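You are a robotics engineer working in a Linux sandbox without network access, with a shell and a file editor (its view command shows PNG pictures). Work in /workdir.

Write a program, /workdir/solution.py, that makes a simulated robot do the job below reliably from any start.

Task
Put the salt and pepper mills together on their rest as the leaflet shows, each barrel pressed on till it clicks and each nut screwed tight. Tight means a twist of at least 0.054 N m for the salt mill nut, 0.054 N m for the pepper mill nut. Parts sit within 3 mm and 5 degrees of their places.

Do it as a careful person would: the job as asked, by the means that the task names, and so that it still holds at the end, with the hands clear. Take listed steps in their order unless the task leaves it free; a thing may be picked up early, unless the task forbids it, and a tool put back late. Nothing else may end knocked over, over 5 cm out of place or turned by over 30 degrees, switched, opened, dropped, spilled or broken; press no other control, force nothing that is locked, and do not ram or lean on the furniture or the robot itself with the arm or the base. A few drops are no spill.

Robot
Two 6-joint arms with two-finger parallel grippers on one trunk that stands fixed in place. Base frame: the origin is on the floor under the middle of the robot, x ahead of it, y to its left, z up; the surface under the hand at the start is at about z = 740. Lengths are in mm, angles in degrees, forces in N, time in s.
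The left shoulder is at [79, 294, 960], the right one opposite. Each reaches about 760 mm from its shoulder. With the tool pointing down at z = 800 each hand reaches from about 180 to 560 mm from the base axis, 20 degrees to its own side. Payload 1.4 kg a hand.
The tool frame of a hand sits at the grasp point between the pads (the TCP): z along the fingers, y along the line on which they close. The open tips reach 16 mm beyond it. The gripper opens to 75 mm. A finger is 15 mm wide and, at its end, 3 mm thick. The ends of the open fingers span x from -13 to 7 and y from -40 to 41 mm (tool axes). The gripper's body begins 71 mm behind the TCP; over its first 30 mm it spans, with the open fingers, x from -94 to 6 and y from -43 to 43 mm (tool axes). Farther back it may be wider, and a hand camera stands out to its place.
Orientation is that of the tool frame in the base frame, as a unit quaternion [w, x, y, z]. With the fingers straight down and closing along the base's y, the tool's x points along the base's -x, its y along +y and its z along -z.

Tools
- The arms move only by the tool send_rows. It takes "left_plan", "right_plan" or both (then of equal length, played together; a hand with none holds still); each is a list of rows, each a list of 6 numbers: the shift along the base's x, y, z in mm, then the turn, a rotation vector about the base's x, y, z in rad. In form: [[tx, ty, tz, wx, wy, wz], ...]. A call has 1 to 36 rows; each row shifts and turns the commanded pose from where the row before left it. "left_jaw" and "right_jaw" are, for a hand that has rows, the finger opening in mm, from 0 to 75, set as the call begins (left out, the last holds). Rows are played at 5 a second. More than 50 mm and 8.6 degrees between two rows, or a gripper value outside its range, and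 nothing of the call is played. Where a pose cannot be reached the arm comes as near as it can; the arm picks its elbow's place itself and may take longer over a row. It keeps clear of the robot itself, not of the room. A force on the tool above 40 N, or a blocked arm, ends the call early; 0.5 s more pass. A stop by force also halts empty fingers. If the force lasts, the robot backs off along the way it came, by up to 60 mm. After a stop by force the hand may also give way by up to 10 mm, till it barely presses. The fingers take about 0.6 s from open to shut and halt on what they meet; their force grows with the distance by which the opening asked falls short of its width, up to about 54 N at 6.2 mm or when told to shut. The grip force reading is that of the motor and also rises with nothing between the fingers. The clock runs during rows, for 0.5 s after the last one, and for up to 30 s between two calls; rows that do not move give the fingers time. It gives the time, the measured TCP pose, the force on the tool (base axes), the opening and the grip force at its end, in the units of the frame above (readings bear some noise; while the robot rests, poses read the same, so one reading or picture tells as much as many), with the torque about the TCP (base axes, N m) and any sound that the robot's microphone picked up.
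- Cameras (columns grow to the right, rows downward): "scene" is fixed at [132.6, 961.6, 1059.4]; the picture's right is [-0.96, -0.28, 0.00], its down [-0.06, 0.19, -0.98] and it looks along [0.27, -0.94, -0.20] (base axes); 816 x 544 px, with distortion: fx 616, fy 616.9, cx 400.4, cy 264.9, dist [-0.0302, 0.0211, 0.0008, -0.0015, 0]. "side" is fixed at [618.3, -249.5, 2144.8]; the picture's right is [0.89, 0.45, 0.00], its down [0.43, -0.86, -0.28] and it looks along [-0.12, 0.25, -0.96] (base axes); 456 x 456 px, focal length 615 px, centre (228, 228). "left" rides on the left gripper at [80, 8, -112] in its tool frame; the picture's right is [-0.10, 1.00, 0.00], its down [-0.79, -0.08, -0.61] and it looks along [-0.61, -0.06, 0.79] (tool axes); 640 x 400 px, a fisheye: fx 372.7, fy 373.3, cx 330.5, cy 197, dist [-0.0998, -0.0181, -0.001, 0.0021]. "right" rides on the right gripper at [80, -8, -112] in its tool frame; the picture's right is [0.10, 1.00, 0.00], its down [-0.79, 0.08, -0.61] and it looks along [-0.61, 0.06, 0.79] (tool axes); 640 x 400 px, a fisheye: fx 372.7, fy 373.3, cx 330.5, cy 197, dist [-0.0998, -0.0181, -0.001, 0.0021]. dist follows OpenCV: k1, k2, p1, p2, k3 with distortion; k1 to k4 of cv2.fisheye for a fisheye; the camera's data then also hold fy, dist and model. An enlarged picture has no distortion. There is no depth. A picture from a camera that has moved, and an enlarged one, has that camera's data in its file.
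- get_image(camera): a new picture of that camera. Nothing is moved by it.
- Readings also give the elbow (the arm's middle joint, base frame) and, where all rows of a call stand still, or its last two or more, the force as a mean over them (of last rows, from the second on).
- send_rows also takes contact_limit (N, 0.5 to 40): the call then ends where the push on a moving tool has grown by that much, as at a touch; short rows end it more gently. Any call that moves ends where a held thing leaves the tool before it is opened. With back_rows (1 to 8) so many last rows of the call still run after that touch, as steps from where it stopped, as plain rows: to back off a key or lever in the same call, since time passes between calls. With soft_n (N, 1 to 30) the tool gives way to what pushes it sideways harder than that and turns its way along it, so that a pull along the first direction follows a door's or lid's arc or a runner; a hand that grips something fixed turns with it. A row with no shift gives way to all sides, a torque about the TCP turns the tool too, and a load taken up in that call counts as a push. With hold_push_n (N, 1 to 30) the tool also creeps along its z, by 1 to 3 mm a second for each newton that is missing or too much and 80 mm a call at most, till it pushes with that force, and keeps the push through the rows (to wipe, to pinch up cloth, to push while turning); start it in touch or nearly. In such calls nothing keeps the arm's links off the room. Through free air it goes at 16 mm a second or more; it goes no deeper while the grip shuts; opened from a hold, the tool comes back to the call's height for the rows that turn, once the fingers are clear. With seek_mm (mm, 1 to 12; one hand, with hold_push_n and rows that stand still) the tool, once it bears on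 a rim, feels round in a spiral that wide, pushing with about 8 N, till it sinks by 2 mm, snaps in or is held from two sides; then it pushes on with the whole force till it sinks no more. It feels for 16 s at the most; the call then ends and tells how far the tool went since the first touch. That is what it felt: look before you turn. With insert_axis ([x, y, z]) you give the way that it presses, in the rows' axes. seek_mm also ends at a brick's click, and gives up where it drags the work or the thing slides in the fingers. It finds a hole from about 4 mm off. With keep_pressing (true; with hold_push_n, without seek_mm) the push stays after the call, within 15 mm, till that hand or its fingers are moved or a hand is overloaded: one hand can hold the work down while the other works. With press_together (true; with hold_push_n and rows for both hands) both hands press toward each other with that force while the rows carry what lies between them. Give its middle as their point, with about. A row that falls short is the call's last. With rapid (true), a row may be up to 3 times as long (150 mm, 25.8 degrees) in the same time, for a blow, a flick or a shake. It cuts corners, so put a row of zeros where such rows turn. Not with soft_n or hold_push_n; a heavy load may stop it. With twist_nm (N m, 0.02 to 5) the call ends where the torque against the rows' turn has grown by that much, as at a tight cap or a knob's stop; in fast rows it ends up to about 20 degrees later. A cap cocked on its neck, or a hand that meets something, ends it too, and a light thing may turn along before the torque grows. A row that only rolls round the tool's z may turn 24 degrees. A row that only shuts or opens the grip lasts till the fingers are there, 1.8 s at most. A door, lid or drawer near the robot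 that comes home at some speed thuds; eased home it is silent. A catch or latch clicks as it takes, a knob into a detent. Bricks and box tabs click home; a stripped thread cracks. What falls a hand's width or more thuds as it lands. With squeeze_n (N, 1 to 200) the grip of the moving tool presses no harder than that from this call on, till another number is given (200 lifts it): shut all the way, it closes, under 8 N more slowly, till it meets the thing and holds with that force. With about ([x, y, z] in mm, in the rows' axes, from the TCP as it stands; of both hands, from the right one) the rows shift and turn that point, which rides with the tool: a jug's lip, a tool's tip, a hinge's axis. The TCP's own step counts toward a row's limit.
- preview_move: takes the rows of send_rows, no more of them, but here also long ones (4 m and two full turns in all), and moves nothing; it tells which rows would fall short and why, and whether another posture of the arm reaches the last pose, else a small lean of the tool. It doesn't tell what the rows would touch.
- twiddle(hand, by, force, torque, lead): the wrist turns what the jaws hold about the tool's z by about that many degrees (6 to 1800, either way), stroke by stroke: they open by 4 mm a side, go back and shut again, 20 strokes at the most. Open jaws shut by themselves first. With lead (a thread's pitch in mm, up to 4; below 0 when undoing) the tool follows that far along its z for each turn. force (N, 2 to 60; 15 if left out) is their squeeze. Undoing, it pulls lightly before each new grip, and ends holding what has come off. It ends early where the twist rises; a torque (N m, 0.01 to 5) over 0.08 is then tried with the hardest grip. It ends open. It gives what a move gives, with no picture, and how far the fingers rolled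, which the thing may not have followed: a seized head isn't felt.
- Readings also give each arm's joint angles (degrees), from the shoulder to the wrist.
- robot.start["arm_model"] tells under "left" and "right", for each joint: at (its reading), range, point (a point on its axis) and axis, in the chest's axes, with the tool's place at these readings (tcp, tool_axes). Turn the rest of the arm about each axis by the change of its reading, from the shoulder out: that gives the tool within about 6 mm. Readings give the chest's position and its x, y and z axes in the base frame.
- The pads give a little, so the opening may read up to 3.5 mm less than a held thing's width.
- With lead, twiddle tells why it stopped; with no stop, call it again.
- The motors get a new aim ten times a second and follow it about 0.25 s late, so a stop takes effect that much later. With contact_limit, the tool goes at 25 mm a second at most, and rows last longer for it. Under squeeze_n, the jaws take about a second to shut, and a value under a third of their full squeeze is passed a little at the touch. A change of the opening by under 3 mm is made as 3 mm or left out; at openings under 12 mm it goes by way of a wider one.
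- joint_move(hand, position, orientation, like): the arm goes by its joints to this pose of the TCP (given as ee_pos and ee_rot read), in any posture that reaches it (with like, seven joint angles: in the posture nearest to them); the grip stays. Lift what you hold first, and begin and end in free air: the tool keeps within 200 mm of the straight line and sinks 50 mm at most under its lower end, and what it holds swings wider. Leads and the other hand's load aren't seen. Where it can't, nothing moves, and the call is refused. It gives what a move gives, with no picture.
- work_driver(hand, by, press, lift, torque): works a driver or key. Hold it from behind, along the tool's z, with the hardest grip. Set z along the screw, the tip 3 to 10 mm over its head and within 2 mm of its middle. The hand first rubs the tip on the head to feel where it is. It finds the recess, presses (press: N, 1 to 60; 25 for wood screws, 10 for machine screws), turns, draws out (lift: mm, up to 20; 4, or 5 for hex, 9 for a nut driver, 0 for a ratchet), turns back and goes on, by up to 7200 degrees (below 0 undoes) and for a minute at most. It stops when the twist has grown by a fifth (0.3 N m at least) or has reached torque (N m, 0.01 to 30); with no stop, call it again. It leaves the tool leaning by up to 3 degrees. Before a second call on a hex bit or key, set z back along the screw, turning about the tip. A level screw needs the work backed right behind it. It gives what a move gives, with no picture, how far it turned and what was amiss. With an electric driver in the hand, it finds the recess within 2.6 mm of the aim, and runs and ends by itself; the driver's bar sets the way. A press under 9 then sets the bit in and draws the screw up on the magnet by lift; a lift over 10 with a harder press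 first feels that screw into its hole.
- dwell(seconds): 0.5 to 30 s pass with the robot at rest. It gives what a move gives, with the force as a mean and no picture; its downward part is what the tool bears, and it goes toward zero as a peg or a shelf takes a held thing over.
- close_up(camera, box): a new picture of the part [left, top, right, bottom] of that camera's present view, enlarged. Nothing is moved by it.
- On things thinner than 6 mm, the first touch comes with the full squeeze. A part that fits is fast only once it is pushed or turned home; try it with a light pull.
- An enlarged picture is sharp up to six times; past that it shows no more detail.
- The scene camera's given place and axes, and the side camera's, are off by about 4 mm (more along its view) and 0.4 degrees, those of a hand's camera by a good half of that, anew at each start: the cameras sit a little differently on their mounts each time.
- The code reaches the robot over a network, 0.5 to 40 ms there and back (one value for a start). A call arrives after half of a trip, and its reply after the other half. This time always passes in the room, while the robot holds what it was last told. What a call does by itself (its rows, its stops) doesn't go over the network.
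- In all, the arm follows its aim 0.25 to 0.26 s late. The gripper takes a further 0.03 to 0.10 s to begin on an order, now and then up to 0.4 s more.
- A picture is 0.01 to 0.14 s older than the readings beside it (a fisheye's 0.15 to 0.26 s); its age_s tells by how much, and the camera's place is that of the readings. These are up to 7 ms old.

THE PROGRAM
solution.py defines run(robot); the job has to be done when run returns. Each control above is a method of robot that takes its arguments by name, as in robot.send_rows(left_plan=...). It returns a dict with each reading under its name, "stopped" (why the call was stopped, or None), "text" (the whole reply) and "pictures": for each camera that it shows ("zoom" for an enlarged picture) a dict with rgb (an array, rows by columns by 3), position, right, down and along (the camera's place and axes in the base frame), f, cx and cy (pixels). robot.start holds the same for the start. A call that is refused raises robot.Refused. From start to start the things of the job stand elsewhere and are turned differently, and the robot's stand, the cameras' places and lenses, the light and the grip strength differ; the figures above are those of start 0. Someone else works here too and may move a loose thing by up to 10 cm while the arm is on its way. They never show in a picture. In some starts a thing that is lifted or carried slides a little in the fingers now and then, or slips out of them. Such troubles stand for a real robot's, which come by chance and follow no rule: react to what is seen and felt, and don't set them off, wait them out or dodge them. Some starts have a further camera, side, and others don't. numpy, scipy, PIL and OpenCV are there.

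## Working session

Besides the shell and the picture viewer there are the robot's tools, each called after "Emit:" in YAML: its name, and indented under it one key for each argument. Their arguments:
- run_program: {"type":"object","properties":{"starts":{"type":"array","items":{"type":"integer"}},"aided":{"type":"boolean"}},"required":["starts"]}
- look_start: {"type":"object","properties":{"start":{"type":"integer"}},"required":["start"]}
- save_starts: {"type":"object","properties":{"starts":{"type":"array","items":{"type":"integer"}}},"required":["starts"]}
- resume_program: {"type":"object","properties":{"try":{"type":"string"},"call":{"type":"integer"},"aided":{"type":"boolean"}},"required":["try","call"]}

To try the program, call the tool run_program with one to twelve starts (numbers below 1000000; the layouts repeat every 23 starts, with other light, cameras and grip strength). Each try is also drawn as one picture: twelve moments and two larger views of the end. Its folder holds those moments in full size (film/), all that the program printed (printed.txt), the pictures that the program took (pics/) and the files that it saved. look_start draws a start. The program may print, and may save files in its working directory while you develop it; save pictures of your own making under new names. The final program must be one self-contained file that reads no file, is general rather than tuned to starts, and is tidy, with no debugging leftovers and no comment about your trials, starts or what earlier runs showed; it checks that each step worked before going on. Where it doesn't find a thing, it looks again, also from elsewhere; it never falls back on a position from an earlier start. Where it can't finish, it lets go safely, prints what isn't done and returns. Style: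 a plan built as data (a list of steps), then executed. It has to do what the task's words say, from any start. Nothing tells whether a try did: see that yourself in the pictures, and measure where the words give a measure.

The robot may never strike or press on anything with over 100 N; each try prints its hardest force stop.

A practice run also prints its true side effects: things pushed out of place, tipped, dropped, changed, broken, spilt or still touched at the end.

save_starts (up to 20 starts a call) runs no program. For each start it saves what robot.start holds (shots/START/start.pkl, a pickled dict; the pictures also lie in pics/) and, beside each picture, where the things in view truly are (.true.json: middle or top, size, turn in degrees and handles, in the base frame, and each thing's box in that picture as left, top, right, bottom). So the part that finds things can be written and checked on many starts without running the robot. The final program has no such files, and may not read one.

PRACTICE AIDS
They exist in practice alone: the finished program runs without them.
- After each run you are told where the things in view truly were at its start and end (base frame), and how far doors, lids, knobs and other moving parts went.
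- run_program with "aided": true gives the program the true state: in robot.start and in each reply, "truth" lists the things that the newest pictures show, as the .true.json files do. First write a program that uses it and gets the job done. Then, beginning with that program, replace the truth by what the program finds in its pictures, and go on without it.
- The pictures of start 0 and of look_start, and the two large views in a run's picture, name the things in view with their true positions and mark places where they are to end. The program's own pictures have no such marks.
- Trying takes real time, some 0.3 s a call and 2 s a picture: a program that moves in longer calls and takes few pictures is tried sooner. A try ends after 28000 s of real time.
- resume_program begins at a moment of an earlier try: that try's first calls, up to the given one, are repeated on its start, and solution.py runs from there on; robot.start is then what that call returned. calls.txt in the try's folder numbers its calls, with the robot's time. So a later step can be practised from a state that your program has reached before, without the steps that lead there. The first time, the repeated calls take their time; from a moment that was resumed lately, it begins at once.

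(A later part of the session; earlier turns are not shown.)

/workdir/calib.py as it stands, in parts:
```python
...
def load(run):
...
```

```bash
cd /workdir && cat src/v0.py && cat shapes0.py && cat e5.py && cat mont.py
```

```text
from k0 import *
def unit(v): return v/(np.linalg.norm(v,axis=-1,keepdims=True)+1e-12)
def frame(p=(0,0,0),R=np.eye(3)):
    T=np.eye(4); T[:3,:3]=R; T[:3,3]=p; return T
def inv(T): return frame(-T[:3,:3].T@T[:3,3],T[:3,:3].T)
def move(T,P): return P@T[:3,:3].T+T[:3,3]
def expm(x): return frame(x[:3],cv2.Rodrigues(np.asarray(x[3:],float))[0])
def logm(T): return np.r_[T[:3,3],Rot.from_matrix(T[:3,:3]).as_rotvec()]
class View:
    def __init__(s,pic):
        s.pic=pic; R=np.array([pic['right'],pic['down'],pic['along']]).T
        U,_,V=np.linalg.svd(R); s.T=frame(pic['position'],U@V)
        s.img=cv2.GaussianBlur(np.sqrt(pic['rgb'].astype(np.float32)/255+0.01),(0,0),0.8)
        s.f=pic['f']; s.h,s.w=s.img.shape[:2]; s.fish=pic.get('model')=='fisheye'
    def project(s,X):
        c=s.pic
        if s.fish:
            r=np.hypot(X[:,0],X[:,1])+1e-9; t=np.arctan2(r,X[:,2]); k=c['dist']; t2=np.minimum(t,1.25)**2
            x=X[:,:2]*(t*(1+t2*(k[0]+t2*(k[1]+t2*(k[2]+t2*k[3]))))/r)[:,None]
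        else: x=X[:,:2]/np.maximum(X[:,2:],1e-3)
        return x*[c['f'],c.get('fy',c['f'])]+[c['cx']-(0.9 if s.fish else .5),c['cy']-(.6 if s.fish else .5)]
class Lathe:
    def __init__(s,prof,step=2.5):
        V=np.array(prof,float); s.V=V; D=np.roll(V,-1,0)-V; L=np.linalg.norm(D,axis=1); N=unit(np.c_[D[:,1],-D[:,0]])
        s.N=N; s.sharp=(N*np.roll(N,1,0)).sum(1)<0.85
        seg=[(i,t) for i in range(len(V)) if V[i,0]+V[(i+1)%len(V),0]>0 for n in [max(1,int(L[i]/step*1.5))] for t in (np.arange(n)+.5)/n]
        s.si=np.array([i for i,t in seg]); s.st=np.array([t for i,t in seg]); s.D=D
        ring=[(i,a) for i in range(len(V)) if V[i,0]>0 for n in [max(20,int(V[i,0]*2*np.pi/step))] for a in np.arange(n)*2*np.pi/n]
        s.ri=np.array([i for i,a in ring]); s.ra=np.array([a for i,a in ring])
        s.lo=V[:,1].min()-1; s.mask=np.zeros((int((V[:,1].max()-s.lo+1)*10),int(V[:,0].max()*10+10)),np.uint8)
        cv2.fillPoly(s.mask,[np.round((V-[0,s.lo])*10).astype(np.int32)],1); s.mask=cv2.erode(s.mask,np.ones((3,3),np.uint8))
    def inside(s,X):
        r=np.minimum((np.hypot(X[...,0],X[...,1])*10).astype(int),s.mask.shape[1]-1); z=np.clip(((X[...,2]-s.lo)*10).astype(int),0,s.mask.shape[0]-1)
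        return s.mask[z,r]>0
    def edges(s,c):
        """returns vertex index a, b, blend, azimuth, P, T, silhouette flag"""
        rho,p0=np.hypot(c[0],c[1]),np.arctan2(c[1],c[0])
        Q=s.V[s.si]+s.D[s.si]*s.st[:,None]; n=s.N[s.si]
        k=(Q[:,0]*n[:,0]-n[:,1]*(c[2]-Q[:,1]))/(n[:,0]*rho+1e-9); m=(np.abs(k)<1)&(n[:,0]>0)
        i=np.tile(s.si[m],2); t=np.tile(s.st[m],2); a=np.r_[p0+np.arccos(k[m]),p0-np.arccos(k[m])]
        d=unit(s.D[i]); T=np.c_[d[:,0]*np.cos(a),d[:,0]*np.sin(a),d[:,1]]
        Q=s.V[s.ri]; w=np.c_[rho*np.cos(s.ra-p0)-Q[:,0],c[2]-Q[:,1]]
        f1=(w*s.N[s.ri]).sum(1)>0; f0=(w*s.N[s.ri-1]).sum(1)>0; m=(f1!=f0)|(s.sharp[s.ri]&f1)
        sil=np.r_[np.ones(len(i),bool),(f1!=f0)[m]]
        T=np.r_[T,np.c_[-np.sin(s.ra[m]),np.cos(s.ra[m]),0*s.ra[m]]]; i=np.r_[i,s.ri[m]]; t=np.r_[t,np.zeros(m.sum())]; a=np.r_[a,s.ra[m]]
        Q=s.V[i]+s.D[i]*t[:,None]; P=np.c_[Q[:,0]*np.cos(a),Q[:,0]*np.sin(a),Q[:,1]]
        vis=~s.inside(P[:,None]+unit(c-P)[:,None]*STEPS[:,None]).any(1)
        return dict(P=P[vis],T=T[vis],sil=sil[vis],i=i[vis],t=t[vis],a=a[vis])
STEPS=np.r_[0.5,1,np.cumsum(1.16**np.arange(19))*1.0+0.6]
def match(view,P,T,reach,floor=0.012):
    """P,T in the camera frame -> plane normals, weights, pixel offsets"""
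    u=view.project(P); N=unit(np.cross(T,P)); t=unit(view.project(P+0.05*T)-u); n=np.c_[-t[:,1],t[:,0]]
    k=((view.project(P+0.05*N)-u)*n).sum(1)/0.05
    r=int(np.ceil(reach))+2; o=np.arange(-r,r+1); S=0
    for sd in (-1.5,0,1.5):
        M=(u[:,None]+sd*t[:,None]+o[:,None]*n[:,None]).astype(np.float32)
        S=S+cv2.remap(view.img,M[...,0],M[...,1],cv2.INTER_LINEAR,borderMode=cv2.BORDER_REPLICATE)/3
    g=np.linalg.norm(S[:,2:]-S[:,:-2],axis=2)/2
    pk=(g[:,1:-1]>=g[:,:-2])&(g[:,1:-1]>g[:,2:]); oo=o[2:-2]
    sc=pk*np.sqrt(g[:,1:-1])*np.exp(-0.5*(oo/(0.6*reach))**2); j=sc.argmax(1); ii=np.arange(len(P))
    a,b,c=g[ii,j],g[ii,j+1],g[ii,j+2]; off=oo[j]+np.clip(0.5*(a-c)/np.minimum(a-2*b+c,-1e-9),-.5,.5)
    w=(sc[ii,j]>0)*b**2/(b**2+floor**2)*(u[:,0]>3)*(u[:,1]>3)*(u[:,0]<view.w-4)*(u[:,1]<view.h-4)
    return unit(np.cross(T,P+N*(off/k)[:,None])),w,off,u,n
from scipy.spatial import ConvexHull
class Convex:
    def __init__(s,pts): s.pts=np.array(pts,float); s.eq=np.unique(np.round(ConvexHull(s.pts).equations,4),axis=0)
    def blocks(s,c,P,grow=0.):
        a=s.eq[:,:3]@c+s.eq[:,3]-grow; d=(P-c)@s.eq[:,:3].T; d=np.where(np.abs(d)<1e-9,1e-9,d); t=-a/d
        return np.maximum(np.where(d<0,t,0).max(1),0)<np.where(d>0,t,1).min(1).clip(None,1)
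TIP=Convex([(x,y,z) for x,z,w in ((4,15,3),(-6,15,3),(5,-14,8.5),(-32,-14,5)) for y in (0,w)])
ROOT=Convex([(x,y,z) for x,z,w in ((5,-14,8.5),(-32,-14,5),(5,-55,26),(6,-72,26),(-70,-58,22),(-70,-72,26)) for y in (0,w)])
PALM=Convex([(x,y,z) for x in (-94,6) for y in (-48,48) for z in (-65,-101)])
def hand_hides(c,P,opening,grow=2.):
    h=PALM.blocks(c,P,grow)
    for sg in (1,-1):
        f=np.array([1,sg,1]); o=np.array([0,opening/2,0])
        for b in (TIP,ROOT): h|=b.blocks(c*f-o,P*f-o,grow)
    return h
def oriented(view):
    g=view.img; gx=cv2.Sobel(g,-1,1,0)/8; gy=cv2.Sobel(g,-1,0,1)/8; out=[]
    for a in np.arange(8)*np.pi/8:
        m=np.linalg.norm(gx*np.cos(a)+gy*np.sin(a),axis=2); x=np.linalg.norm(-gx*np.sin(a)+gy*np.cos(a),axis=2)
        m=np.maximum(m-x,0); out.append(m/(m+0.015))
    return np.array(out)
def shift_score(G,u,t,reach,step=1):
    b=np.round(np.arctan2(t[:,0],-t[:,1])/np.pi*8).astype(int)%8; o=np.arange(-reach,reach+1,step)
    x=np.clip(np.round(u[:,0]).astype(int)[:,None]+o,0,G.shape[2]-1); y=np.clip(np.round(u[:,1]).astype(int)[:,None]+o,0,G.shape[1]-1)
    return G[b[:,None,None],y[:,:,None],x[:,None,:]].mean(0),o
from v0 import *
HZ=[0,3,7,12,17,22,26,29,32,34,35.3]
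BZ=[0,6,12,20,28,36,44,52,60,68,76,81,84]
PAR=dict(
 foot=dict(R=26.5,h1=19,rs=22.3,H=28,c=1,ri=17.2,ci=1,zl=11,rl=12.5),
 ring=dict(R=16.5,H=22,ri=10),
 sleeve=dict(R=7,H=22,rc=5.3,ri=4.4,c=1),
 collar=dict(rb=14.8,z1=6,R=20.5,z2=9,rs=11.5,H=19,c=1,ri=4.4),
 head=dict({f'r{i}':r for i,r in enumerate([23.5,24.8,25.7,26,25.5,24,22,19.5,15.5,11,6])},H=36),
 nut=dict(rb=7.3,z1=3,R=9.9,z2=5,z3=15,H=18,rt=7),
 barrel=dict({f'r{i}':r for i,r in enumerate([26.5,26.5,26,24.7,23.3,22.3,22,22.4,23.2,23.8,23.8,23.4,23])},H=84,ri=23.3,rt=15.5,zs=10,rs=17),
 rest=dict(a=100,b=52,rc=12,H=20,x=50,y=10,R=28.3,dx=-28,dy=-36,dr=8))
def profile(k,p):
    g=type('P',(),p)
    if k=='foot': return [(g.rl,0),(g.R-.8,0),(g.R,.8),(g.R,g.h1),(g.rs,g.h1),(g.rs,g.H-g.c),(g.rs-g.c,g.H),(g.ri+g.ci,g.H),(g.ri,g.H-g.ci),(g.ri,g.zl),(g.rl,g.zl)]
    if k=='ring': return [(13,0),(g.R-.8,0),(g.R,.8),(g.R,g.H),(g.ri,g.H),(g.ri,14),(12.3,.8)]
    if k=='sleeve': return [(g.rc,0),(g.R,0),(g.R,g.H),(g.rc,g.H),(g.ri,g.H-g.c),(g.ri,1)]
    if k=='collar': return [(6,0),(g.rb-.8,0),(g.rb,.8),(g.rb,g.z1),(g.R,g.z1),(g.R,g.z2),(g.rs,g.z2),(g.rs,g.H-g.c),(g.rs-g.c,g.H),(g.ri,g.H),(g.ri,1.5)]
    if k=='head': return [(0,0)]+[(p[f'r{i}'],z) for i,z in enumerate(HZ)]+[(0,g.H)]
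    if k=='nut': return [(0,0),(g.rb,0),(g.rb,g.z1),(g.R,g.z2),(g.R,g.z3),(g.rt,g.H),(0,g.H)]
    if k=='barrel': return [(g.ri,0)]+[(p[f'r{i}'],z*g.H/84) for i,z in enumerate(BZ)]+[(g.rt,g.H),(g.rt,60),(g.rs,g.zs),(g.ri,g.zs)]
def restlines(p):
    g=type('P',(),p); P=[];T=[]
    def arc(cx,cy,r,a):
        P.append(np.c_[cx+r*np.cos(a),cy+r*np.sin(a),0*a+g.H]); T.append(np.c_[-np.sin(a),np.cos(a),0*a])
    for sx in (-1,1):
        arc(sx*g.x,g.y,g.R,np.arange(60)*np.pi/30); arc(sx*g.x+g.dx,g.dy,g.dr,np.arange(20)*np.pi/10)
        t=np.linspace(-1,1,28); P.append(np.c_[0*t+sx*g.a,t*38,0*t+g.H]); T.append(np.tile([0,1.,0],(28,1)))
        t=np.linspace(-1,1,56); P.append(np.c_[t*86,0*t+sx*g.b,0*t+g.H]); T.append(np.tile([1.,0,0],(56,1)))
    for k,(sx,sy) in enumerate(((1,1),(-1,1),(-1,-1),(1,-1))): arc(sx*(g.a-g.rc),sy*(g.b-g.rc),g.rc,(k+np.linspace(.1,.9,5))*np.pi/2)
    return np.vstack(P),np.vstack(T)
def kind(n): return n.split()[-1]
def objpose(t):
    k=kind(t['name']); c=np.array(t['centre'])
    if k=='barrel':
        R=Rz(np.radians(t['yaw']))@Ry(np.radians(92)); return frame(c-R[:,2]*42,R)
    return frame([c[0],c[1],740],Rz(np.radians(t['yaw'])))
def run(robot):
    log=[]; shots=[]
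    try: run2(robot,log,shots)
    finally: pickle.dump((log,shots,robot.start['truth']),open('log.pkl','wb'))
def run2(robot,log,shots):
    arms={h:Arm(robot,h,log) for h in ('left','right')}; rng=np.random.default_rng(int(robot.start['left_ee_pos'][1]))
    T=[(t['name'],np.array(t['centre'])) for t in robot.start['truth']]
    SH=[c for n,c in T if 'shaft' in n]
    pts=np.array([[0,y,16] for y in (-45,0,45)]+[[x,y,-71] for x in (-94,-44,6) for y in (-60,0,60)]+[[100,0,-112],[60,0,-112],[0,40,-30],[0,-40,-30]])
    def ok(h,q):
        p,R=fk(h,q); X=p+pts@R.T
        if X[:,2].min()<822 or X[:,0].max()>650 or X[:,0].min()<170: return False
        return not any(((np.hypot(*(X[:,:2]-c[:2]).T)<55)&(X[:,2]<930)).any() for c in SH)
    for h in ('left','right'):
        A=arms[h]; o='left' if h=='right' else 'right'; sg=1 if h=='left' else -1
        arms[o].go([200,-560*sg,1000],ori(-60*sg,10))
        k=0
        for it in range(100000):
            if k>=30: break
            n,c=T[0]
            c=c+([0,0,rng.choice([-55,60])] if 'shaft' in n else 0)
            p,R=viewpose(h,c,rng.uniform(230,400),rng.uniform(-25,35),rng.uniform(-70,70),(rng.uniform(40,110),rng.uniform(-40,40)))
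            R=Rot.from_rotvec(R[:,0]*rng.uniform(-.4,.4)).as_matrix()@R
            q=ik(h,p,R); q0=ik(h,A.p,A.R)
            if q is None or (q-LO).min()<0.05 or (HI-q).min()<0.05 or q[2]<0.45 or not all(ok(h,q0+(q-q0)*t) for t in np.linspace(0.05 if k else 1,1,20)): continue
            Xc=(c-p-R@[80,0,-112])@R; 
            if not(-1.0<np.arctan2(Xc[0],Xc[2])+0.657-0.5<0.1 and abs(Xc[1])<0.35*np.linalg.norm(Xc) and np.arctan2(Xc[0],Xc[2])+0.657>0.12 and np.arctan2(Xc[0],Xc[2])+0.657<0.36): continue
            qa=q0
            k+=1
            for rep in range(2):
                if rep:
                    qa=q+np.sign(q-qa)*0.03
                    if ik(h,*fk(h,qa)) is None: break
                    A.goq(qa,hold=0)
                A.goq(q,hold=3); rd=log[-1]['r']
                pc=robot.get_image(camera=h)['pictures'][h] if k==1 and not rep else pc
                z=robot.close_up(camera=h,box=[150,0,510,300])['pictures']['zoom']
                shots.append(dict(tag=n+'_z',h=h,r=rd,pic=z,qa=qa))
        A.line(A.p+[0,0,0]); 
        A.go([300,300*sg,1020],ori(0,20))
import cv2, numpy as np, sys
def mont(files,out,cols=2,w=816,labels=None):
    ims=[]
    for i,f in enumerate(files):
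        im=cv2.imread(f) if isinstance(f,str) else f
        im=cv2.resize(im,(w,int(round(im.shape[0]*w/im.shape[1]))),interpolation=cv2.INTER_AREA)
        cv2.putText(im,str(labels[i]) if labels else (f.split('/')[-1][:-4] if isinstance(f,str) else str(i)),(4,16),0,0.55,(0,255,255),1)
        ims.append(im)
    rows=[]
    for i in range(0,len(ims),cols):
        r=ims[i:i+cols]; h=max(x.shape[0] for x in r)
        r=[np.pad(x,((0,h-x.shape[0]),(0,0),(0,0))) for x in r]+[np.zeros((h,w,3),np.uint8)]*(cols-len(r))
        rows.append(np.hstack(r))
    cv2.imwrite(out,np.vstack(rows))
if __name__=='__main__':
    mont(sys.argv[3:],'/workdir/pics/m.png',int(sys.argv[1]),int(sys.argv[2]))
```

View /workdir/start0/pics/000_scene.png

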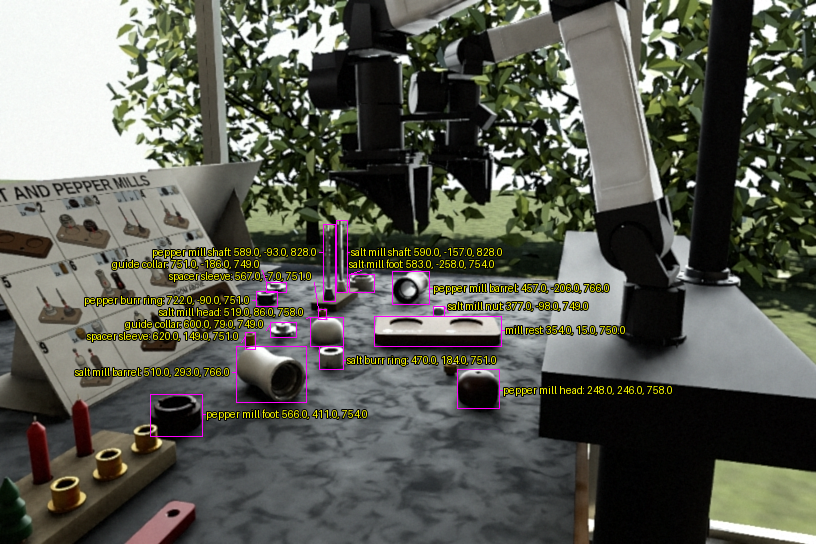

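```bash
cd /workdir && python3 mont.py 2 800 start0/pics/000_side.png start0/pics/000_left.png start0/pics/000_right.png && ls pics runs && python3 -c "
import pickle;print(pickle.load(open('par.pkl','rb')))" && cat calib.py && cat errm2.py
```

```text
pics:
m.png
m1.png
m2.png

runs:
001_start0
004_start1
005_start0
006_start1
007_start2
008_start2
009_start12
009_start4
010_start18
{'foot': {'R': np.float64(27.05164378269598), 'h1': np.float64(19.991561513519454), 'rs': np.float64(22.532787778283264), 'H': np.float64(27.992521021220636), 'c': np.float64(1.0203367848704237), 'ri': np.float64(17.23246862151615), 'ci': np.float64(1.0426536239967377), 'zl': np.float64(12.380089524455032), 'rl': np.float64(12.260753306414063)}, 'ring': {'R': np.float64(16.996932681123504), 'H': np.float64(22.269936984845135), 'ri': np.float64(10.452476055603018)}, 'sleeve': {'R': np.float64(7.523194604284785), 'H': np.float64(22.23248935361786), 'rc': np.float64(5.529479223269669), 'ri': np.float64(4.491974133967376), 'c': np.float64(1.0168280910231309)}, 'collar': {'rb': np.float64(14.8), 'z1': np.float64(7.243286601904014), 'R': np.float64(21.047718495479145), 'z2': np.float64(10.292227716951283), 'rs': np.float64(12.032445336173891), 'H': np.float64(19.32523711778281), 'c': np.float64(1.038296266311607), 'ri': np.float64(4.486939582279506)}, 'head': {'r0': np.float64(23.5), 'r1': np.float64(25.24972379931847), 'r2': np.float64(25.70506393588454), 'r3': np.float64(25.85963881912435), 'r4': np.float64(26.026900201836742), 'r5': np.float64(25.319541092137584), 'r6': np.float64(23.872967616010794), 'r7': np.float64(21.538039324222318), 'r8': np.float64(18.818129999572417), 'r9': np.float64(11.0), 'r10': np.float64(6.0), 'H': np.float64(36.0)}, 'nut': {'rb': np.float64(8.920221387953163), 'z1':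 np.float64(4.621161456394403), 'R': np.float64(9.778194890063823), 'z2': np.float64(5.251857546642676), 'z3': np.float64(15.154987042545173), 'H': np.float64(18.221618130172928), 'rt': np.float64(6.961280705914376)}, 'barrel': {'r0': np.float64(26.923189841722856), 'r1': np.float64(27.01189014178612), 'r2': np.float64(27.006325848346602), 'r3': np.float64(25.820414291906737), 'r4': np.float64(23.97565617701738), 'r5': np.float64(22.92814973815538), 'r6': np.float64(22.20002269030466), 'r7': np.float64(22.060731990944717), 'r8': np.float64(22.471205501018304), 'r9': np.float64(23.415263191952956), 'r10': np.float64(24.82329869799048), 'r11': np.float64(25.46529229408304), 'r12': np.float64(25.003955401962795), 'H': np.float64(83.86336224405636), 'ri': np.float64(23.864651674669968), 'rt': np.float64(15.959219558165513), 'zs': np.float64(9.985983176958156), 'rs': np.float64(17.34196299095937)}, 'rest': {'a': np.float64(99.99976663139417), 'b': np.float64(51.999203139611225), 'rc': np.float64(12.367004792907412), 'H': np.float64(19.999955884913497), 'x': np.float64(50.00015253439413), 'y': np.float64(9.552783199892861), 'R': np.float64(28.172887926028785), 'dx': np.float64(-27.86704030631263), 'dy': np.float64(-36.030558210826484), 'dr': np.float64(8.017464706728273)}}
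import sys; sys.path.insert(0,'/workdir/src')
from shapes0 import *
from scipy.sparse import lil_matrix, coo_matrix
import copy, json
def load(run):
    D=pickle.load(open(f'runs/{run}/log.pkl','rb')); shots=D[1]
    st=int(run.split('start')[1]); tr=json.load(open(f'shots/{st}/pics/000_side.true.json'))['things']
    objs=[dict(name=t['name'],k=kind(t['name']),T=objpose(t),T0=objpose(t),run=run) for t in tr if kind(t['name']) in PAR and not (st==12 and t['name']=='pepper mill foot')]
    cams=[]
    for s in shots:
        v=View(s['pic'])
        if s['tag'].endswith('_z'): cams[-1]['views'].append(v); continue
        if 'r' in s: q=getq(s['r'],s['h']); pose=getpose(s['r'],s['h'])
        else: q=s['q']; pose=s['pose']
        cams.append(dict(h=s['h'],q=q,qa=s.get('qa'),tool=frame(*pose),T=v.T.copy(),T0=v.T.copy(),views=[v],objs=objs,tag=s['tag'],run=run))
    return objs,cams
SH={}
def build():
    for k in PAR:
        if k!='rest': SH[k]=Lathe(profile(k,PAR[k]),2.0)
def samples(c,o,v):
    M=inv(c['T'])@o['T']; cen=move(M,np.array([[0,0,10.]])); u=v.project(cen)[0]
    if cen[0,2]<40 or np.linalg.norm(cen)>480 or (o['k']!='rest' and not(-30<u[0]<v.w+30 and -30<u[1]<v.h+30)): return None
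    if o['k']=='rest': P,T=restlines(PAR['rest']); e=dict(P=P,T=T,sil=np.ones(len(P),bool),j=np.arange(len(P)))
    else: e=SH[o['k']].edges(inv(M)[:3,3])
    X=move(M,e['P']); u=v.project(X); M2=inv(c['tool'])@c['T0']
    ok=(u[:,0]>4)&(u[:,1]>4)&(u[:,0]<v.w-5)&(u[:,1]<v.h-5)&(X[:,2]/np.linalg.norm(X,axis=1)>0.62)&~hand_hides(M2[:3,3],move(M2,X),75,3)
    if o['k']!='rest': ok&=move(o['T'],e['P'])[:,2]>742.5
    if v.fish and o['k'] in('foot','collar','sleeve'): ok&=e['sil']
    W=move(o['T'],e['P'])
    for o2 in c['objs']:
        if o2 is not o and o2['k']!='rest' and np.linalg.norm(o2['T'][:3,3]-o['T'][:3,3])<170:
            Mi=inv(o2['T']); ok&=~HULL[o2['k']].blocks(move(Mi,c['T'][:3,3]),move(Mi,W),2)
    ii=np.flatnonzero(ok); _,k=np.unique(np.c_[np.round(u[ii]/(3 if v.fish else 6)),e['i'][ii]//2 if 'i' in e and o['k'] not in('head','barrel') else 0*ii],axis=0,return_index=True); ok[:]=False; ok[ii[k]]=True
    if ok.sum()<12: return None
    e={k:x[ok] for k,x in e.items()}; e['X']=X[ok]; e['Tc']=e['T']@M[:3,:3].T
    return e
HULL={k:Convex([(r*np.cos(a),r*np.sin(a),z) for r in [max(x[0] for x in profile(k,PAR[k]))] for z in (0,PAR[k]['H']) for a in np.arange(10)*np.pi/5]) for k in PAR if k!='rest'}
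def coarse(c):
    v=c['views'][0]; E=[e for o in c['objs'] for e in [samples(c,o,v)] if e]
    if not E: return False
    X=np.vstack([e['X'][e['sil']] for e in E]); T=np.vstack([e['Tc'][e['sil']] for e in E]); G=oriented(v); G=np.array([cv2.GaussianBlur(g,(0,0),1.5) for g in G])
    k=np.random.permutation(len(X))[:300]; X,T=X[k],T[k]; best=(0,)
    for roll in np.radians(np.arange(-4,4.1,1)):
      for dz in (-8,0,8):
        Y=X@Rz(roll).T+[0,0,dz]; u=v.project(Y); S,o=shift_score(G,u,v.project(Y+.1*T@Rz(roll).T)-u,30,2); i,j=np.unravel_index(S.argmax(),S.shape)
        if S.max()>best[0]: best=(S.max(),roll,o[j],o[i],dz)
    c['T']=c['T']@inv(expm(np.array([0,0,best[4],-best[3]/373,best[2]/373,0]))@frame(R=Rz(best[1]))); c['sc']=best[0]
    return True
def solve(cams,objs,reach,free_obj,free_shape):
    names=[(k,n) for k in PAR for n in PAR[k]] if free_shape else []
    nc=6*len(cams); no=6*len(objs); n=nc+no+len(names); H=np.zeros((n,n)); g=np.zeros(n); oi={id(o):i for i,o in enumerate(objs)}
    dV={}
    for k,nm in names:
        p=dict(PAR[k]); p[nm]+=.01
        dV[k,nm]=((restlines(p)[0]-restlines(PAR[k])[0]) if k=='rest' else (np.array(profile(k,p))-profile(k,PAR[k])))/.01
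    for ci,c in enumerate(cams):
        c['n']=0; c['res']=[]; c['no']=0
        for v in c['views']:
            if not v.fish and reach>5: continue
            for o in c['objs']:
                e=samples(c,o,v)
                if not e: continue
                m,w,off,u,nn=match(v,e['X'],e['Tc'],reach*(1 if v.fish else 2.5)); X=e['X']; d=np.linalg.norm(X,axis=1); sc=v.f/d
                r=(m*X).sum(1)*sc; s=reach/3*(1 if v.fish else 2.5); w=w/(1+(r/s)**2)**2*(0.5 if v.fish else 1)
                c['n']+=w.sum(); c['res']+=list(np.abs(r[w>.2])); c['no']+=w.sum()>8 and v.fish
                mo=m@(inv(c['T'])@o['T'])[:3,:3]
                J=[-m,-np.cross(X,m),mo,np.cross(e['P'],mo)]; idx=list(range(6*ci,6*ci+6))+list(range(nc+6*oi[id(o)],nc+6*oi[id(o)]+6))
                for j,(k,nm) in enumerate(names):
                    if k!=o['k']: continue
                    D=dV[k,nm]
                    if k=='rest': dP=D[e['j']]
                    else: q=D[e['i']]*(1-e['t'][:,None])+np.roll(D,-1,0)[e['i']]*e['t'][:,None]; dP=np.c_[q[:,0]*np.cos(e['a']),q[:,0]*np.sin(e['a']),q[:,1]]
                    J.append(((dP*mo).sum(1)*(0 if v.fish else 1))[:,None]); idx.append(nc+no+j)
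                J=np.hstack(J)*sc[:,None]; H[np.ix_(idx,idx)]+=J.T@(J*w[:,None]); g[idx]+=J.T@(w*r)
        c['H']=H[6*ci:6*ci+6,6*ci:6*ci+6].copy()
        x=logm(inv(c['T0'])@c['T']); W=1/np.array([5,5,5,.03,.03,.03])**2; H[range(6*ci,6*ci+6),range(6*ci,6*ci+6)]+=W; g[6*ci:6*ci+6]+=W*x
    for i,o in enumerate(objs):
        x=logm(inv(o['T0'])@o['T']); sg=np.array([.1,.1,.1,.003,.003,1e-4] if o['k']=='barrel' else [.06,.06,1e-3,1e-5,1e-5,.001 if o['k']=='rest' else 1e-4])*(1 if free_obj else .01)
        k=range(nc+6*i,nc+6*i+6); H[k,k]+=1/sg**2; g[k]+=x/sg**2
    for j,(k,nm) in enumerate(names): H[nc+no+j,nc+no+j]+=5 if (k,nm) not in (('rest','a'),('rest','b'),('rest','H'),('rest','x')) else 1e7
    x=-np.linalg.solve(H,g)
    for i,c in enumerate(cams): c['T']=c['T']@expm(x[6*i:6*i+6])
    for i,o in enumerate(objs): o['T']=o['T']@expm(x[nc+6*i:nc+6*i+6])
    for j,(k,nm) in enumerate(names): PAR[k][nm]+=x[nc+no+j]
    build(); print(reach,sum(c['n'] for c in cams),np.median(np.concatenate([c['res'] for c in cams])),flush=True)
def overlay(c,v):
    im=(255*(v.pic['rgb'][...,::-1]/255.)**.7).astype(np.uint8).copy()
    for o in c['objs']:
        e=samples(c,o,v)
        if e:
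            for u in v.project(e['X']): cv2.circle(im,tuple(np.round(u*16).astype(int)),8 if v.fish else 20,(0,255,0),-1,cv2.LINE_AA,4)
    return im
build()
if __name__=='__main__':
    objs=[];cams=[]
    for r in ('006_start1','009_start4','009_start12'):
        o,c=load(r); objs+=o; cams+=[x for x in c if coarse(x)]
    for reach in (9,7,6,5,5): solve(cams,objs,reach,False,False)
    for reach in (5,5,4,4,4,4,3,3,3,3,2.5,2.5,2,2,2,1.5,1.5,1.5): solve(cams,objs,reach,True,True)
    pickle.dump(PAR,open('par.pkl','wb'))
    for k in PAR: print(k,{n:round(float(x),2) for n,x in PAR[k].items()})
    from mont import mont
    seen={}
    for c in cams: seen.setdefault(kind(c['tag'].split('_')[0]),[]).append(c)
    L=[overlay(c,c['views'][1]) for k in seen if k in PAR for c in seen[k][::max(1,len(seen[k])//2)][:2]]
    mont(L,'pics/m.png',4,480)
    for c in cams: del c['views'],c['objs']
    pickle.dump((PAR,objs,cams),open('calib.pkl','wb'))
import sys; sys.path.insert(0,'/workdir/src')
from errm import *
cams=cams+pickle.load(open('calib2.pkl','rb'))[2]
d=np.radians
FAM=dict(off=[.03]*6,mount=[1.5,1.5,1.5,.004,.004,.004],tool=[5,5,5,.03,.03,.03],flex=[.01]*6,play=[.003]*6,bpos=[8]*3,brot=[.02]*3,gsign=[.005]*6,gain=[.03]*6,quad=[.03]*6,link=[5]*8,wpos=[.02]*9,twist=[.02]*3)
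def fk2(hand,q,l,tw):
    m=1 if hand=='right' else -1
    R=Rz(m*q[0]); P=np.array([60,-300*m,960.])+R@[20+l[0],l[1],0]
    R=R@Rx(tw[0])@Ry(q[1]); P=P+R@[0,0,264+l[2]]
    R=R@Ry(q[2]); P=P+R@[-60,0,245+l[3]]
    R=R@Rx(tw[1])@Rz(tw[2])@Ry(q[3]); P=P+R@[l[4],l[5],74+l[6]]
    R=R@Rx(m*(q[4]-np.pi/2))@Rz(m*q[5])
    return frame(P+R@[44,0,166.5+l[7]],R)
def fit(C,use,verbose=False):
    h=C[0]['h']; M=inv(C[0]['tool'])@C[0]['T0']; use=['off','mount']+use
    Q=[ik(h,c['tool'][:3,3],c['tool'][:3,:3]) for c in C]; Q=[(a+c['q'])/2 if a is not None else c['q'] for a,c in zip(Q,C)]
    tq=[torque(h,q) for q in Q]; dr=[np.clip((c['q']-c['qa'])/.01,-1,1) for c in C]
    L=[np.linalg.cholesky(np.linalg.inv(np.linalg.inv(c['H']*2+1e-6*np.eye(6))+np.diag([.15]*3+[.0006]*3)**2)).T for c in C]
    q0=d([25,35,85,55,90,0]); B=frame([60,-300 if h=='right' else 300,900]); Ti=[inv(c['T']) for c in C]
    def un(x):
        p={k:np.zeros(len(v)) for k,v in FAM.items()}; i=0
        for k in use: n=len(FAM[k]); p[k]=x[i:i+n]*FAM[k]; i+=n
        return p
    def preds(x):
        p=un(x); A=B@expm(np.r_[p['bpos'],p['brot']])@inv(B); Z=expm(p['tool'])@M@expm(p['mount']); out=[]
        for i in range(len(C)):
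            T=A@fk2(h,Q[i]+p['off']+p['flex']*tq[i]+p['play']*dr[i]+p['gsign']*np.tanh(tq[i]/.05)+p['gain']*(Q[i]-q0)+p['quad']*(Q[i]-q0)**2,p['link'],p['twist'])
            T[:3,3]+=p['wpos'].reshape(3,3)@(T[:3,3]-[450,0,850]); out.append(T@Z)
        return out
    def f(x):
        E=np.array([a@b for a,b in zip(Ti,preds(x))]); e=np.c_[E[:,:3,3],Rot.from_matrix(E[:,:3,:3]).as_rotvec()]
        return np.r_[np.einsum('nij,nj->ni',np.array(L),e).ravel(),x]
    r=least_squares(f,np.zeros(sum(len(FAM[k]) for k in use)),loss='soft_l1',max_nfev=15,x_scale='jac'); P=preds(r.x)
    E=np.array([np.r_[((c['T']@inv(M))-P[i]@inv(M))[:3,3],np.degrees(logm(inv(c['T'])@P[i])[3:])] for i,c in enumerate(C)])
    print(C[0]['run'],h,len(C),' '.join(use[2:]),'cost',round(r.cost,1),'mad',np.median(np.abs(E),0)*1.48,flush=True)
    if verbose:
        p=un(r.x); print('    ',' '.join(f"{k}{p[k]*np.where(np.array(FAM[k])<.5,57.3 if k not in('gain','wpos') else 100,1)}" for k in use))
    return r.cost
if __name__=='__main__':
  for run,h in (('010_start18','left'),('010_start18','right')):
    C=[c for c in cams if c['run']==run and c['h']==h and c['no']>=2 and np.median(c['res'])<.25]
    b=['flex','play']
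    for use in [[]]+[[k] for k in ('tool','bpos','brot','gsign','gain','quad','link','wpos','twist')]: fit(C,b+use)
    fit(C,b+['gain','quad'],True);fit(C,b+['bpos','brot'],True);fit(C,b+['gain','link'],True);fit(C,b+['gain','bpos','brot','tool'],True)
```

View /workdir/pics/m.png

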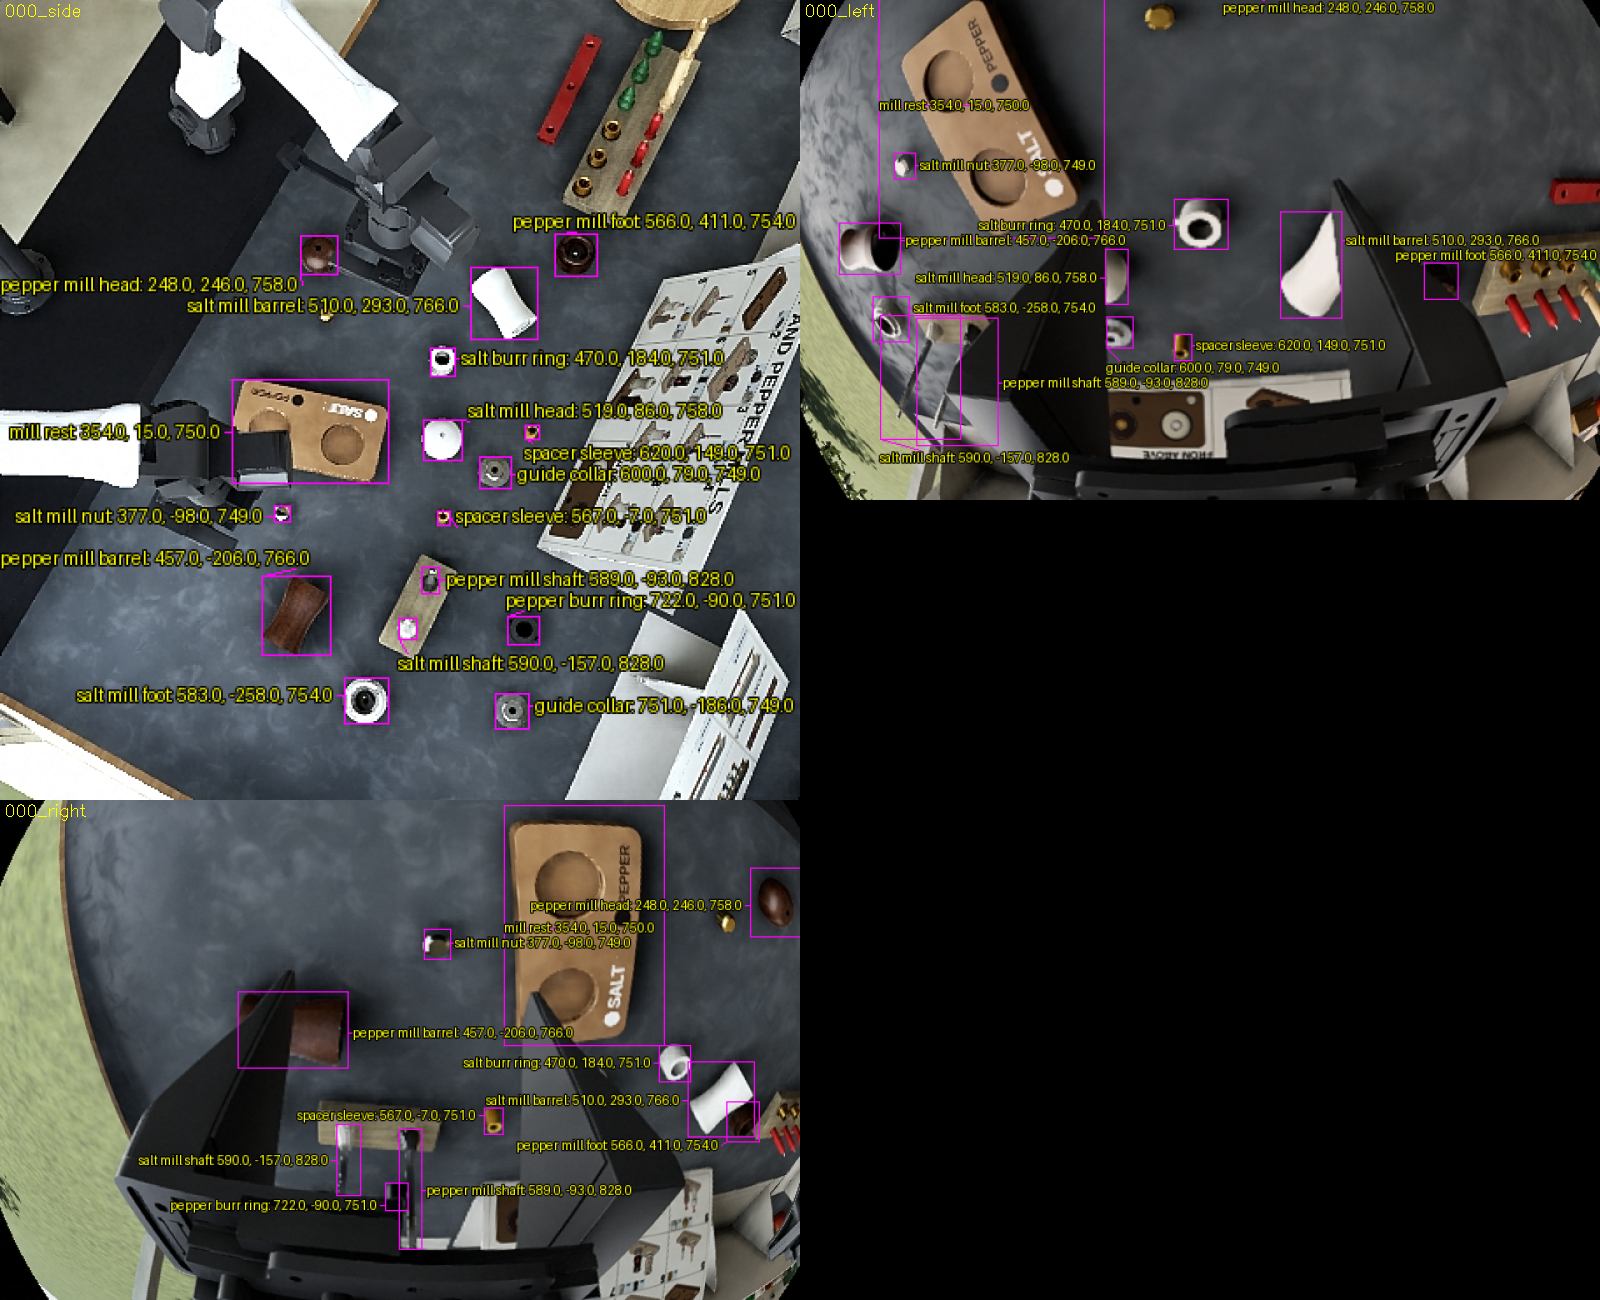

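```bash
cd /workdir && cat errm.py | head -30; cat > lay.py <<'E'
import json,numpy as np,sys,pickle
sys.path.insert(0,'src')
from k0 import *
def things(st):
    out={}
    for cam in ('side','scene','left','right'):
        try: tr=json.load(open(f'shots/{st}/pics/000_{cam}.true.json'))['things']
        except Exception as e: continue
        for t in tr: out[(t['name'],round(t['centre'][0]),round(t['centre'][1]))]=t
    return list(out.values())
if __name__=='__main__':
  for st in range(23):
    T=things(st); s=''
    for t in sorted(T,key=lambda t:t['name'].split()[-1]):
        c=t['centre']; n=t['name'].split(); nm=(n[0][0] if n[0] in('salt','pepper') else '')+n[-1][:3]
        s+=f" {nm}({c[0]:.0f},{c[1]:.0f}"+(f",{t['yaw']:.0f}" if n[-1] in('rest','barrel') else '')+')'
    print(st,len(T),s)
E
python3 lay.py
```

```text
import sys; sys.path.insert(0,'/workdir/src')
from v0 import *
from scipy.optimize import least_squares
PAR,objs,cams=pickle.load(open('calib.pkl','rb'))
def chain(hand,q):
    m=1 if hand=='right' else -1; out=[]
    R=Rz(m*q[0]); P=np.array([60,-300*m,960.]); out.append((P,np.array([0,0,m*1.]))); P=P+R@[20,0,0]; out.append((P,R[:,1]))
    R=R@Ry(q[1]); P=P+R@[0,0,264]; out.append((P,R[:,1]))
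    R=R@Ry(q[2]); P=P+R@[-60,0,245]; out.append((P,R[:,1]))
    R=R@Ry(q[3]); P=P+R@[0,0,74]; out.append((P,m*R[:,0]))
    R=R@Rx(m*(q[4]-np.pi/2))@Rz(m*q[5]); out.append((P,m*R[:,2]))
    return out,P+R@[44,0,166.5],R
def torque(h,q):
    J,p,R=chain(h,q); M=[(1,1.47,(J[1][0]+J[2][0])/2),(2,1.0,(J[2][0]+J[3][0])/2),(3,.47,J[4][0]*.7+J[3][0]*.3),(4,.4,J[4][0]+R[:,2]*10),(5,.6,p+R@[-38,0,-100])]
    return np.array([sum(np.cross((c-J[i][0])/1000,[0,0,-9.81*m])@J[i][1] for k,m,c in M if k>=i) for i in range(6)])
def fit(C,use,verbose=False):
    h=C[0]['h']; M=inv(C[0]['tool'])@C[0]['T0']
    Q=[ik(h,c['tool'][:3,3],c['tool'][:3,:3]) for c in C]; Q=[(a+c['q'])/2 if a is not None else c['q'] for a,c in zip(Q,C)]
    tq=[torque(h,q) for q in Q]; dr=[np.sign(c['q']-c['qa']) if c['qa'] is not None else np.zeros(6) for c in C]
    L=[np.linalg.cholesky(np.linalg.inv(np.linalg.inv(c['H']*4+1e-6*np.eye(6))+np.diag([.15]*3+[.0006]*3)**2)).T for c in C]
    sg=np.r_[[.03]*6,[2,2,2,.004,.004,.004],np.full(6,.01*('flex' in use)+1e-7),np.full(6,.01*('play' in use)+1e-7),np.array([2,2,2,.004,.004,.004])*(('base' in use)+1e-5),np.full(6,.01*('gsign' in use)+1e-7),np.full(6,.02*('gain' in use)+1e-7)]
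    q0=np.mean(Q,0)
    def pred(x,i):
        x=x*sg; B=frame([60,-300 if h=='right' else 300,900])
        return B@expm(x[24:30])@inv(B)@frame(*fk(h,Q[i]+x[:6]+x[12:18]*tq[i]+x[18:24]*dr[i]+x[30:36]*np.tanh(tq[i]/.05)+x[36:42]*(Q[i]-q0)))@M@expm(x[6:12])
    f=lambda x:np.r_[np.concatenate([L[i]@logm(inv(c['T'])@pred(x,i)) for i,c in enumerate(C)]),x]
    r=least_squares(f,np.zeros(len(sg)),loss='soft_l1'); x=r.x*sg
    E=np.array([np.r_[((c['T']@inv(M))-pred(r.x,i)@inv(M))[:3,3],np.degrees(logm(inv(c['T'])@pred(r.x,i))[3:])] for i,c in enumerate(C)])
    print(C[0]['run'],h,len(C),use,'cost',round(r.cost,1),'mad',np.median(np.abs(E),0)*1.48)
    if verbose:
0 16  sbar(510,293,-31) pbar(457,-206,-91) col(751,-186) col(600,79) sfoo(583,-258) pfoo(566,411) shea(519,86) phea(248,246) snut(377,-98) res(354,15,-165) srin(470,184) prin(722,-90) ssha(590,-157) psha(589,-93) sle(567,-7) sle(620,149)
1 16  sbar(671,353,42) pbar(617,-223,110) col(434,-140) col(422,429) sfoo(354,-88) pfoo(358,263) shea(569,255) phea(452,184) snut(752,-172) res(537,13,-90) srin(495,266) prin(300,14) ssha(694,-93) psha(685,-30) sle(399,72) sle(451,105)
2 16  sbar(537,277,-1) pbar(655,-283,-20) col(373,-240) col(625,317) sfoo(608,194) pfoo(334,210) shea(355,-30) phea(548,350) snut(484,-282) res(486,69,-95) srin(406,298) prin(369,-337) ssha(580,-152) psha(547,-97) sle(645,-40) sle(458,-217)
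3 16  sbar(576,108,-16) pbar(464,-322,138) col(684,-183) col(613,353) sfoo(645,-23) pfoo(599,217) shea(437,127) phea(424,330) snut(559,-36) res(408,-46,9) srin(324,206) prin(492,-235) ssha(566,-192) psha(572,-129) sle(490,209) sle(390,58)
4 16  sbar(627,44,136) pbar(598,-206,-102) col(678,-252) col(515,89) sfoo(415,-300) pfoo(545,171) shea(381,87) phea(442,198) snut(428,-411) res(480,-70,-90) srin(627,162) prin(310,-109) ssha(542,-333) psha(559,-271) sle(366,-32) sle(406,-199)
5 16  sbar(545,307,101) pbar(733,-145,38) col(448,-297) col(343,396) sfoo(459,-149) pfoo(554,414) shea(365,201) phea(615,95) snut(390,-202) res(477,87,-90) srin(459,308) prin(339,92) ssha(591,-101) psha(588,-37) sle(336,41) sle(592,-205)
6 16  sbar(345,109,83) pbar(637,-294,-2) col(385,-301) col(546,277) sfoo(302,-31) pfoo(575,191) shea(266,243) phea(597,76) snut(597,-10) res(472,24,-91) srin(558,351) prin(469,-377) ssha(635,-159) psha(667,-104) sle(561,-132) sle(407,-177)
7 16  sbar(423,172,93) pbar(629,-362,70) col(388,-193) col(502,195) sfoo(369,-370) pfoo(461,307) shea(352,36) phea(516,-207) snut(381,-136) res(480,-20,-90) srin(211,159) prin(305,-211) ssha(637,-103) psha(618,-42) sle(271,228) sle(653,67)
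8 16  sbar(607,346,7) pbar(519,-179,127) col(704,-217) col(420,209) sfoo(271,-26) pfoo(301,452) shea(414,293) phea(600,218) snut(348,-179) res(473,35,-90) srin(498,337) prin(332,129) ssha(651,-125) psha(630,-65) sle(549,147) sle(579,87)
9 16  sbar(525,370,42) pbar(432,-276,179) col(405,-197) col(429,279) sfoo(273,-94) pfoo(340,233) shea(396,99) phea(621,258) snut(679,-7) res(562,134,-8) srin(410,203) prin(344,-14) ssha(544,-81) psha(531,-18) sle(384,354) sle(659,-140)
10 16  sbar(384,211,-132) pbar(523,-149,128) col(726,-389) col(608,72) sfoo(463,-462) pfoo(433,-21) shea(338,-19) phea(561,156) snut(379,-345) res(337,-176,26) srin(518,41) prin(617,-99) ssha(560,-413) psha(589,-356) sle(487,-309) sle(597,-526)
11 16  sbar(568,306,89) pbar(634,-301,158) col(406,-2) col(456,-83) sfoo(498,-369) pfoo(457,284) shea(367,201) phea(478,377) snut(422,-213) res(519,86,90) srin(622,79) prin(510,-193) ssha(598,-164) psha(593,-100) sle(431,119) sle(732,-212)
12 16  sbar(572,252,-27) pbar(640,-371,25) col(412,-248) col(442,132) sfoo(336,-126) pfoo(454,307) shea(590,140) phea(302,249) snut(434,-92) res(445,5,7) srin(558,364) prin(714,-152) ssha(627,-73) psha(619,-9) sle(332,186) sle(488,217)
13 16  sbar(574,173,99) pbar(622,-124,-163) col(374,-92) col(471,250) sfoo(371,-242) pfoo(269,170) shea(376,34) phea(604,-25) snut(435,-353) res(490,-82,-91) srin(576,279) prin(473,-457) ssha(530,-320) psha(556,-262) sle(525,101) sle(462,144)
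14 16  sbar(601,308,104) pbar(450,-276,1) col(505,-133) col(419,385) sfoo(380,-117) pfoo(348,251) shea(475,217) phea(627,96) snut(549,-393) res(431,34,-16) srin(575,196) prin(346,-289) ssha(596,-125) psha(617,-64) sle(577,29) sle(489,-215)
15 16  sbar(505,300,-69) pbar(514,-47,-151) col(542,-180) col(622,156) sfoo(398,-78) pfoo(333,184) shea(331,87) phea(280,401) snut(359,-187) res(480,130,-90) srin(396,362) prin(235,-71) ssha(625,-64) psha(644,-3) sle(507,390) sle(575,232)
16 16  sbar(634,-175,-120) pbar(457,-423,106) col(398,-530) col(517,99) sfoo(270,-263) pfoo(272,75) shea(622,89) phea(584,-13) snut(319,-205) res(506,-163,-83) srin(357,225) prin(457,19) ssha(560,-387) psha(556,-323) sle(381,-168) sle(617,-301)
17 16  sbar(594,292,-13) pbar(484,-332,93) col(349,-189) col(574,369) sfoo(540,-203) pfoo(361,369) shea(466,360) phea(584,202) snut(419,-184) res(483,16,-84) srin(585,100) prin(642,-35) ssha(633,-184) psha(638,-120) sle(475,177) sle(371,-58)
18 16  sbar(575,314,158) pbar(602,-278,111) col(400,-300) col(281,71) sfoo(519,-146) pfoo(456,288) shea(351,258) phea(615,202) snut(582,-148) res(378,-35,4) srin(545,164) prin(395,-196) ssha(562,-49) psha(551,14) sle(628,-123) sle(353,80)
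19 16  sbar(350,317,5) pbar(756,-187,78) col(566,-330) col(502,-13) sfoo(309,-157) pfoo(533,352) shea(645,93) phea(298,20) snut(366,5) res(535,144,-89) srin(369,223) prin(318,-67) ssha(476,-153) psha(497,-93) sle(623,23) sle(304,138)
20 16  sbar(499,392,-7) pbar(629,-113,173) col(384,-186) col(628,351) sfoo(623,131) pfoo(281,338) shea(358,210) phea(610,243) snut(379,-104) res(423,15,-157) srin(272,224) prin(459,-279) ssha(608,-15) psha(608,49) sle(375,283) sle(538,159)
21 16  sbar(503,218,-59) pbar(565,-296,-158) col(622,50) col(343,-51) sfoo(344,112) pfoo(385,288) shea(353,-136) phea(309,204) snut(683,-241) res(483,10,-86) srin(470,410) prin(471,-170) ssha(658,-163) psha(631,-105) sle(579,233) sle(379,-265)
22 16  sbar(618,226,-151) pbar(495,-60,-148) col(530,-180) col(627,94) sfoo(388,-114) pfoo(486,321) shea(600,-28) phea(439,230) snut(410,-259) res(457,87,177) srin(694,365) prin(503,-331) ssha(673,-200) psha(640,-145) sle(557,388) sle(611,39)
```

```bash
cd /workdir && ls runs/004_start1 runs/004_start1/pics runs/005_start0 runs/005_start0/pics | head -80
```

```text
runs/004_start1:
calls.txt
film
film.png
pics
printed.txt
solution.py

runs/004_start1/pics:
000_left.json
000_left.png
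000_right.json
000_right.png
000_scene.json
000_scene.png
000_side.json
000_side.png
001_zoom.json
001_zoom.png
002_zoom.json
002_zoom.png
003_zoom.json
003_zoom.png
004_zoom.json
004_zoom.png
005_zoom.json
005_zoom.png
006_zoom.json
006_zoom.png
007_zoom.json
007_zoom.png
008_zoom.json
008_zoom.png

runs/005_start0:
calls.txt
film
film.png
log.pkl
pics
printed.txt
solution.py

runs/005_start0/pics:
000_left.json
000_left.png
000_right.json
000_right.png
000_scene.json
000_scene.png
000_side.json
000_side.png
```

```bash
cd /workdir && python3 mont.py 3 640 runs/004_start1/pics/00[1-6]_zoom.png
```

```text
(no output)
```

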